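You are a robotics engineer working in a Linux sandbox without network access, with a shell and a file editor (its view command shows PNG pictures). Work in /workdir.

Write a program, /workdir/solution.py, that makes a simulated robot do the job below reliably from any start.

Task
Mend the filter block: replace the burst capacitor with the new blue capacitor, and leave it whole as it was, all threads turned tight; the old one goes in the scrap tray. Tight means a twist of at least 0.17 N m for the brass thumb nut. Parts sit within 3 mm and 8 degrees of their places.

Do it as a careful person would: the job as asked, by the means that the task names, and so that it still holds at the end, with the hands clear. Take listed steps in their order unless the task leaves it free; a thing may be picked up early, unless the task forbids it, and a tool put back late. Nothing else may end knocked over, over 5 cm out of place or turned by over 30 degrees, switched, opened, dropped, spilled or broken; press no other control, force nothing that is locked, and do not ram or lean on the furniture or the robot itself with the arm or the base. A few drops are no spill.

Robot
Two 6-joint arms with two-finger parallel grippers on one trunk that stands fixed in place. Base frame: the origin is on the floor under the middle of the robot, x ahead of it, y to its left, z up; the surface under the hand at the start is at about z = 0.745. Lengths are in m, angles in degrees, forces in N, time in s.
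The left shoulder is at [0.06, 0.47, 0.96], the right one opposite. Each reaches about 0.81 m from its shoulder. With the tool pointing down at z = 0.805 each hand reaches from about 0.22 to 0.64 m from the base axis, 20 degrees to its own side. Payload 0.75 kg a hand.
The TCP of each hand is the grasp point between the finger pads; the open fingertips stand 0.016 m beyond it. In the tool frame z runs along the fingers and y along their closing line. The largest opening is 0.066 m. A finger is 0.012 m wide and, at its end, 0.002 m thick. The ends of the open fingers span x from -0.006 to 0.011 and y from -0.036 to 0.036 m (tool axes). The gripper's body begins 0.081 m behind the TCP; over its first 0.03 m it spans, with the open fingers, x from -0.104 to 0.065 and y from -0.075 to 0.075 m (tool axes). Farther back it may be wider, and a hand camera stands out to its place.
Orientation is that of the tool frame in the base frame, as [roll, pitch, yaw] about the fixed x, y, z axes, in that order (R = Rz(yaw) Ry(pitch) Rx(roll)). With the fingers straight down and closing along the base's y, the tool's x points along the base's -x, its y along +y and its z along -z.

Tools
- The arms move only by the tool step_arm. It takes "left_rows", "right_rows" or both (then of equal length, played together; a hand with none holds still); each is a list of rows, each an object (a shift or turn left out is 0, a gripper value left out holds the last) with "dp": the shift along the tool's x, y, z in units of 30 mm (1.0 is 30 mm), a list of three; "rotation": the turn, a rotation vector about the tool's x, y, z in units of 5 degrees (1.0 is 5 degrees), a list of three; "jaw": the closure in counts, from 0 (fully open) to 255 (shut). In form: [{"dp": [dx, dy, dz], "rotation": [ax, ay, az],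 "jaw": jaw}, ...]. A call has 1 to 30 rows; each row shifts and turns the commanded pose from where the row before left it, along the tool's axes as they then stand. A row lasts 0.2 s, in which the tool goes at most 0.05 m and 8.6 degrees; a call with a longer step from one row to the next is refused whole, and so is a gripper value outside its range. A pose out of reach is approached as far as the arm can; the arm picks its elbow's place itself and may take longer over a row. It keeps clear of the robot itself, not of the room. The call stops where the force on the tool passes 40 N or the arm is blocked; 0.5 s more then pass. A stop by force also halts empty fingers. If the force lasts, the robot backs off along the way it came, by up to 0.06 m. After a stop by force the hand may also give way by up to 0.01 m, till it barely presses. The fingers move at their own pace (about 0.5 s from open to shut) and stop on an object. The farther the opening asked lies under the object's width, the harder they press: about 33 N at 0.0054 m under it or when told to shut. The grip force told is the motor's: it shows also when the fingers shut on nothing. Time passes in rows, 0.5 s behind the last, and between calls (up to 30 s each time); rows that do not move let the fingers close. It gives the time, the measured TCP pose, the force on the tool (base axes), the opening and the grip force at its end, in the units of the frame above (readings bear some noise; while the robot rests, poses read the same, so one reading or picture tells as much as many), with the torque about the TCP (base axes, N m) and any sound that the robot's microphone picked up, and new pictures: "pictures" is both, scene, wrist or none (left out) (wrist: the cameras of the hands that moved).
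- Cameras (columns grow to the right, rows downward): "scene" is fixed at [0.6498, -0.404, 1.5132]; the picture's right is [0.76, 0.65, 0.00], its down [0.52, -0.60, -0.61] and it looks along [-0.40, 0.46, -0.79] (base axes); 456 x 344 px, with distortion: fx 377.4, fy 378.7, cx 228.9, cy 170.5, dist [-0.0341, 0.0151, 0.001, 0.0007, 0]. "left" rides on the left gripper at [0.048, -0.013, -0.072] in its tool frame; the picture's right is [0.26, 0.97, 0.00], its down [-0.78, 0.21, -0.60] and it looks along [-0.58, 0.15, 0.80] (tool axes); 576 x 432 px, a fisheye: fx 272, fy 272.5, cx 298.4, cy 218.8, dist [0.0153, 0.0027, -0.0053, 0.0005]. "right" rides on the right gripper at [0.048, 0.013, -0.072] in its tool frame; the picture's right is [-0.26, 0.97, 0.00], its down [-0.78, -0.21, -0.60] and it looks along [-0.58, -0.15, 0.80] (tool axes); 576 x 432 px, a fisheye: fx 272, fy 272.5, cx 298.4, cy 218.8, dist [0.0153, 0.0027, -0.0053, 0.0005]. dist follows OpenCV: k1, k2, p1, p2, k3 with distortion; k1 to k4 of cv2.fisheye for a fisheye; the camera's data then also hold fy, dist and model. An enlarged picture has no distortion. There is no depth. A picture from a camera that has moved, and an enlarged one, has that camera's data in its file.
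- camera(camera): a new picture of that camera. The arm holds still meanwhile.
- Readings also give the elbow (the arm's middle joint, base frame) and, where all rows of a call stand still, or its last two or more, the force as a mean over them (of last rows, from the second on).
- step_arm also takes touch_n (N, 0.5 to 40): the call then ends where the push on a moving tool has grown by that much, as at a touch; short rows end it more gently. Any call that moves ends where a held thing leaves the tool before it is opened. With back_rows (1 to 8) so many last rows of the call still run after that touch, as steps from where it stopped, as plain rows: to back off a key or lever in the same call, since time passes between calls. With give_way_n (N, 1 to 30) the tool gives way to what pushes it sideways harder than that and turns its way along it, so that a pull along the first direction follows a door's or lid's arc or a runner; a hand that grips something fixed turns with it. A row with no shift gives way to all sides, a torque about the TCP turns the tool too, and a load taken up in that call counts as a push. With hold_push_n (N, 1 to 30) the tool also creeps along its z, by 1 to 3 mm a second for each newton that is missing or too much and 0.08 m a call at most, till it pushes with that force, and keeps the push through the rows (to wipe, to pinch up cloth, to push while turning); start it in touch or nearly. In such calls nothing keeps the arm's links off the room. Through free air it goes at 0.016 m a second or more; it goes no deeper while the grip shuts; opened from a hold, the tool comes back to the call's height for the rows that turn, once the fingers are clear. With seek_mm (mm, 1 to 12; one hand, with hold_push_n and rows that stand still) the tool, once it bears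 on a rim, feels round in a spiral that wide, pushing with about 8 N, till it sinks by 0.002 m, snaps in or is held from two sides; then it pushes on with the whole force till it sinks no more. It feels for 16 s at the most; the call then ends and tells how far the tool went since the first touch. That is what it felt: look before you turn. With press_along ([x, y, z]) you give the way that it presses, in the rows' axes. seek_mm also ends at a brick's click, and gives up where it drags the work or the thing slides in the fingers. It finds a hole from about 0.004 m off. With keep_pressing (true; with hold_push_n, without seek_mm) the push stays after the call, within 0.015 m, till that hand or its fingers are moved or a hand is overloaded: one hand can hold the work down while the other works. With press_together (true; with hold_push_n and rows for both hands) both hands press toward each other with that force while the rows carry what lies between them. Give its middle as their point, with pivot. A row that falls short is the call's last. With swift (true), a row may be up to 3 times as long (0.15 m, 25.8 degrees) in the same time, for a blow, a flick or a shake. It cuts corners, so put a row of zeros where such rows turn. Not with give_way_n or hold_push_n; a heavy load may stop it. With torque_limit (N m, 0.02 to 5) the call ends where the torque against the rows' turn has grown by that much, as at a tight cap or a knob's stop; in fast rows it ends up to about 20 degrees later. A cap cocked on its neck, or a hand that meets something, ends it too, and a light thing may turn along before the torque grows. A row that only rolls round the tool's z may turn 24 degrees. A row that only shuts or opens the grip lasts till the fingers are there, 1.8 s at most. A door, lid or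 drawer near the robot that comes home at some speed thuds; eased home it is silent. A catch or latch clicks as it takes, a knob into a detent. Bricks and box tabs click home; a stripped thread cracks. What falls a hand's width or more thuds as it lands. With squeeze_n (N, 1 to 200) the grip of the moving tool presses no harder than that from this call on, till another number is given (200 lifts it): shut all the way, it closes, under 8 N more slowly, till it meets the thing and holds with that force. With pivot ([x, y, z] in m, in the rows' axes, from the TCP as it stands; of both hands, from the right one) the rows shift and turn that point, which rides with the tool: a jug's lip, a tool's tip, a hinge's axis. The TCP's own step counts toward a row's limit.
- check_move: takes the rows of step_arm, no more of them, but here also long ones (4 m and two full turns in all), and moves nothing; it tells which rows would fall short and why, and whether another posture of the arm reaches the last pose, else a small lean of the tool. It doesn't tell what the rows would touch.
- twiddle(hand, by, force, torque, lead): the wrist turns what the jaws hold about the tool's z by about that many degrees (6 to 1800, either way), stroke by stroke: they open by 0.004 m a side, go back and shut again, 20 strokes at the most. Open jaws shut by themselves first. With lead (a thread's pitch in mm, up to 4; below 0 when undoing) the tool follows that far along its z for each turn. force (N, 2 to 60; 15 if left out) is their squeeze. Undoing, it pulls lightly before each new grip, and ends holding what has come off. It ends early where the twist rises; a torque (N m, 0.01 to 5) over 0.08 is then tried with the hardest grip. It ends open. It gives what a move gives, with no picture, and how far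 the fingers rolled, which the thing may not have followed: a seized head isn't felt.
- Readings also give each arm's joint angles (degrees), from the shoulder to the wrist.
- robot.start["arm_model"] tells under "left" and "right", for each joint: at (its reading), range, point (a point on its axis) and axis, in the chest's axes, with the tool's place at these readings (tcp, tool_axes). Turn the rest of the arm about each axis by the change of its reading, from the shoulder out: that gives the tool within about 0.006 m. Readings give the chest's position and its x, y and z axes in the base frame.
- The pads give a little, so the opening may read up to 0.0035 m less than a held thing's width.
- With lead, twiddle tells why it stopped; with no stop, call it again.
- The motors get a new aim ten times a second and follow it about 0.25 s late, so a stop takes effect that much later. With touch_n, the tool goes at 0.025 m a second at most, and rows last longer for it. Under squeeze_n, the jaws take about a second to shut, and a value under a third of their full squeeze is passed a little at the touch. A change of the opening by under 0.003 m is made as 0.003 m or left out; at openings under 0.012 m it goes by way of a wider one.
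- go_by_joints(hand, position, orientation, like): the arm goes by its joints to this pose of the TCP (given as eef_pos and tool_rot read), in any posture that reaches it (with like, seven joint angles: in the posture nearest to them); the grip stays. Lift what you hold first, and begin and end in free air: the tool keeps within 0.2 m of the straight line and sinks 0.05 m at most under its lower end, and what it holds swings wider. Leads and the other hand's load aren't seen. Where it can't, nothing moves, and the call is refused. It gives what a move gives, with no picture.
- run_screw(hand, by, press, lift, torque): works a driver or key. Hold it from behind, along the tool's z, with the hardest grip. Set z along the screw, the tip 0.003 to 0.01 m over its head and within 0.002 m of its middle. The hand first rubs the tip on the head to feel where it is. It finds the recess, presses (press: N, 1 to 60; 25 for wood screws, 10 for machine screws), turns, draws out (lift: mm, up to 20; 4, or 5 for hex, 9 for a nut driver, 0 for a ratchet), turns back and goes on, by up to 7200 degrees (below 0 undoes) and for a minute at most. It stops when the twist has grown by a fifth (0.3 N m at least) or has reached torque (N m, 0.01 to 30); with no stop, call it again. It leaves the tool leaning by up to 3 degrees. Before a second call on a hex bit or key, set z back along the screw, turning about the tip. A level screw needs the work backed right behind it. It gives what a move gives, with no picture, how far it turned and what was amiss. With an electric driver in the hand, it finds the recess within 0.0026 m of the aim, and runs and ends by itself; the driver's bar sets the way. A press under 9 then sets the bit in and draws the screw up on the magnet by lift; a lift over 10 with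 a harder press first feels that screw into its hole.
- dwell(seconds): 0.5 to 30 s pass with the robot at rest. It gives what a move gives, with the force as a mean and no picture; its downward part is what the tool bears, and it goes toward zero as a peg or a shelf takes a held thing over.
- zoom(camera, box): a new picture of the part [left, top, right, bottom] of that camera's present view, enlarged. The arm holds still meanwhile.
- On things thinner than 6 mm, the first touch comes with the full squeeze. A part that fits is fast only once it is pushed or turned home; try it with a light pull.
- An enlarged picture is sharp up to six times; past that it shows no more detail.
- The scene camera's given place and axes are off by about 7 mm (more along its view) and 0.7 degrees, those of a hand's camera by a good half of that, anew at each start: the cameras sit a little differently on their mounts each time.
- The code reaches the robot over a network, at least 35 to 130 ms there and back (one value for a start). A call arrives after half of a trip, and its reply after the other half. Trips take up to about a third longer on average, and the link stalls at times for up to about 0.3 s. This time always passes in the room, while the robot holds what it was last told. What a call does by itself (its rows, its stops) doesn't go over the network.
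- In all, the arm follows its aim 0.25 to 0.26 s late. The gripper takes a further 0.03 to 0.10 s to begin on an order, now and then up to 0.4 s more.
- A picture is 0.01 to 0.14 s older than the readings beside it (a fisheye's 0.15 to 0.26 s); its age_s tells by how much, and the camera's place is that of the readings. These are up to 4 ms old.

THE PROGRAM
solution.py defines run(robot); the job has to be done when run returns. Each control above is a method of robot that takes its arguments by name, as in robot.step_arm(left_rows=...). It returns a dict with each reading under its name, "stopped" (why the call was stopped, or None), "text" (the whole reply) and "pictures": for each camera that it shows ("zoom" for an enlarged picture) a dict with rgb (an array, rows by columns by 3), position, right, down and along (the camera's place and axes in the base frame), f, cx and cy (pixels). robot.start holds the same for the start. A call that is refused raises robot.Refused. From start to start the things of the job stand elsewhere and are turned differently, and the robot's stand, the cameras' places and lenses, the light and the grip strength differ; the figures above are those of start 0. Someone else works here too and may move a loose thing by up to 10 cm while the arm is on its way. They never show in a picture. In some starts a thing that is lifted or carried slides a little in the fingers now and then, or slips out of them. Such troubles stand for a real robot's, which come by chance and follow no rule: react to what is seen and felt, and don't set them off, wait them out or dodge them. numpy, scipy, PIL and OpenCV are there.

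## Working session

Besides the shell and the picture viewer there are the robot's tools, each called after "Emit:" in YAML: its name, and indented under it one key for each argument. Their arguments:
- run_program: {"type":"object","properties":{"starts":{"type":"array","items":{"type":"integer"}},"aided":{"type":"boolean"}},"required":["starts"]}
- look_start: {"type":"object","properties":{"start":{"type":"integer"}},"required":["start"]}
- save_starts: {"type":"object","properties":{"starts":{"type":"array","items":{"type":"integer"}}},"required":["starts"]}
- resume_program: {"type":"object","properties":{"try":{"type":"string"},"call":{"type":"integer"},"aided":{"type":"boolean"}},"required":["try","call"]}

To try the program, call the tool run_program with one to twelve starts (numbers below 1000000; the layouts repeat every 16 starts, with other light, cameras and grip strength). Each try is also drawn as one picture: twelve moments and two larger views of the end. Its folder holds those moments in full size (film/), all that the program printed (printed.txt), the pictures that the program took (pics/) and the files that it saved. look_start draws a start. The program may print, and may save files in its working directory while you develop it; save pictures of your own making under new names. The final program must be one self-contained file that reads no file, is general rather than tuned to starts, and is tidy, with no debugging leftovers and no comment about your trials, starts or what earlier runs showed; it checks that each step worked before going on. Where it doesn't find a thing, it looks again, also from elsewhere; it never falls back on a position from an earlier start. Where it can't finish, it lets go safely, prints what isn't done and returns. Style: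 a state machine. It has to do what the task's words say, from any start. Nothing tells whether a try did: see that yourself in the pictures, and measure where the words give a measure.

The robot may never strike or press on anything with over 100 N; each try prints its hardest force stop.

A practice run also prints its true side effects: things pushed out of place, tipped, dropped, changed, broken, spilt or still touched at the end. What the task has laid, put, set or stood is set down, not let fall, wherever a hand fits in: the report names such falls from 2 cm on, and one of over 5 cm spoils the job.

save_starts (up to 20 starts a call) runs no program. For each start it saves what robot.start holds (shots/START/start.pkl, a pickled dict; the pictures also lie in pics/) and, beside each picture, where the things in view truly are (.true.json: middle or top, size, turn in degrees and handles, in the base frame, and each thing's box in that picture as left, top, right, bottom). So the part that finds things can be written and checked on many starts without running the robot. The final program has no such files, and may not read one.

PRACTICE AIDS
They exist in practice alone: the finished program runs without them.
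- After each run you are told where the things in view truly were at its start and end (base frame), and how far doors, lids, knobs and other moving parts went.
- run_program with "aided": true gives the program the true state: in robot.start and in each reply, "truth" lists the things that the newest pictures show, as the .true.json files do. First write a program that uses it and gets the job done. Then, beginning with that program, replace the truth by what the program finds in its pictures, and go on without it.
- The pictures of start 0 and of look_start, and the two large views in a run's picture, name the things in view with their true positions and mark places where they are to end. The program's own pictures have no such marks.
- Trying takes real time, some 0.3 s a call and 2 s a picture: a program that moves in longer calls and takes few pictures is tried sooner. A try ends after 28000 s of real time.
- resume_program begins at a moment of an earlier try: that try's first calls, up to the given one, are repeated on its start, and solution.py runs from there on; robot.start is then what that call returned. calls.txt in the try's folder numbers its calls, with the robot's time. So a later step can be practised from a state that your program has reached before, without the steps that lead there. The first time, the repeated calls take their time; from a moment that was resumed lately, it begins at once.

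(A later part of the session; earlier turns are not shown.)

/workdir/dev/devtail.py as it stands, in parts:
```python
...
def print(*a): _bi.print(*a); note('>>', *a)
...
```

View /tmp/caps064.png

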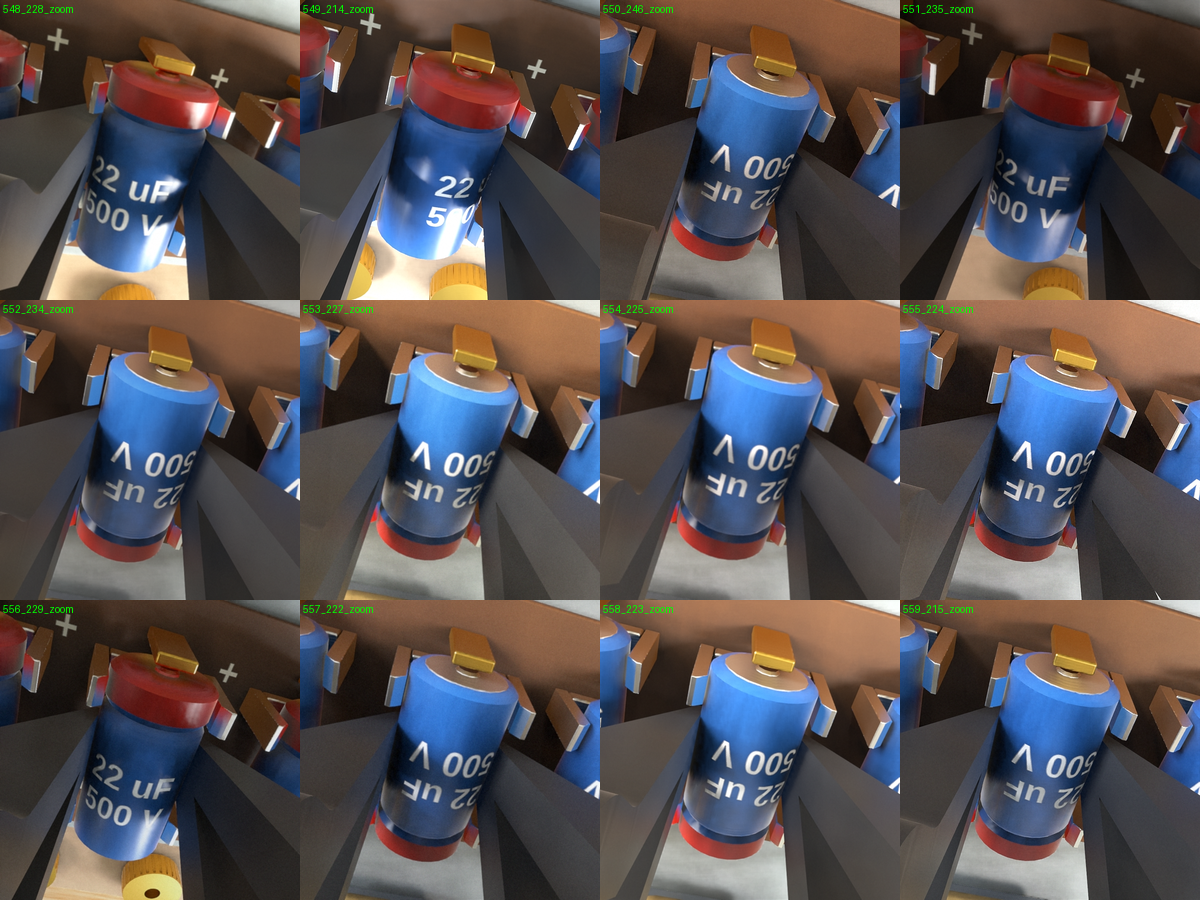

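View /tmp/ends064.png

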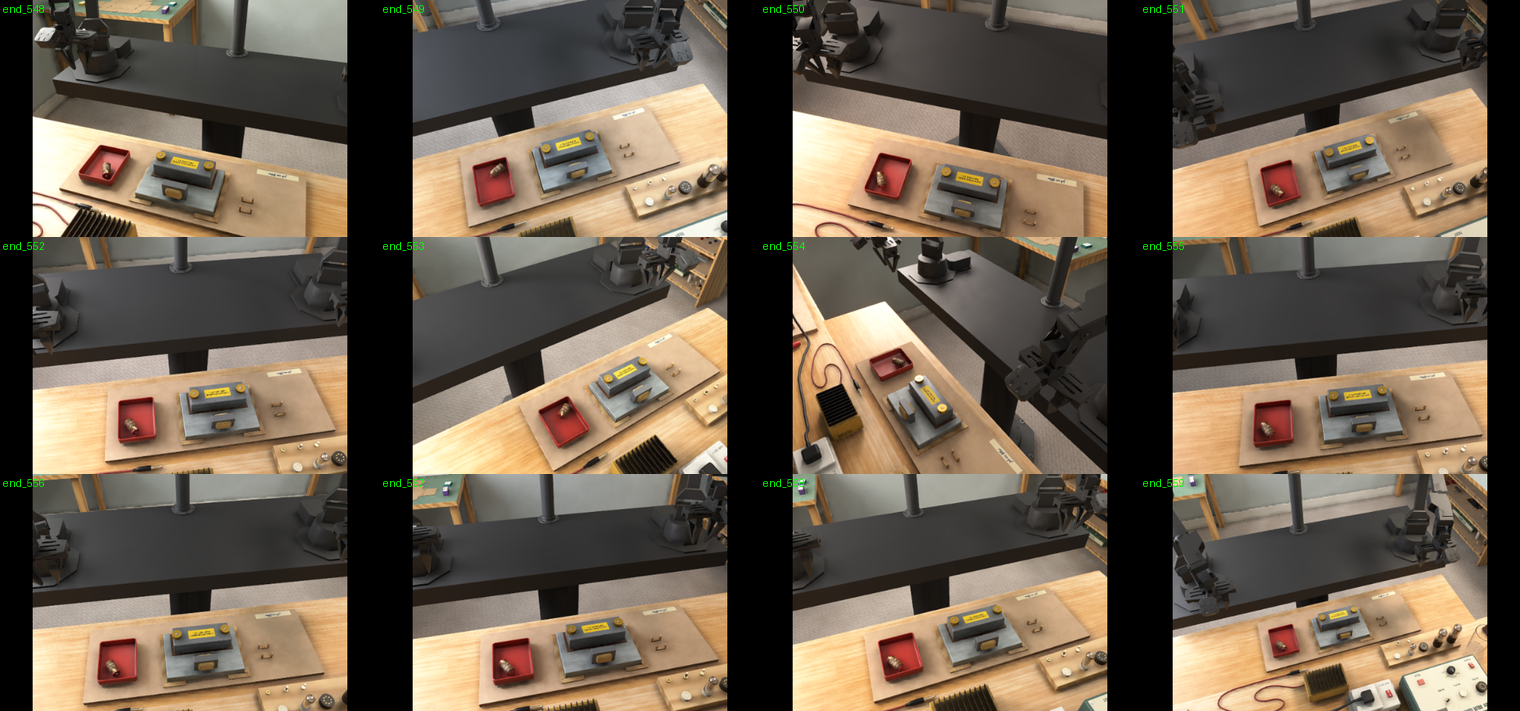

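```bash
cd /workdir && cmp solution.py dev/solution_D.py && echo identical && wc -l solution.py && python3 -c "import ast;ast.parse(open('solution.py').read());print('parses')" && grep -nE "\bopen\(|pickle|np\.load|imread|truth" solution.py | head
```

```text
identical
1816 solution.py
parses
```

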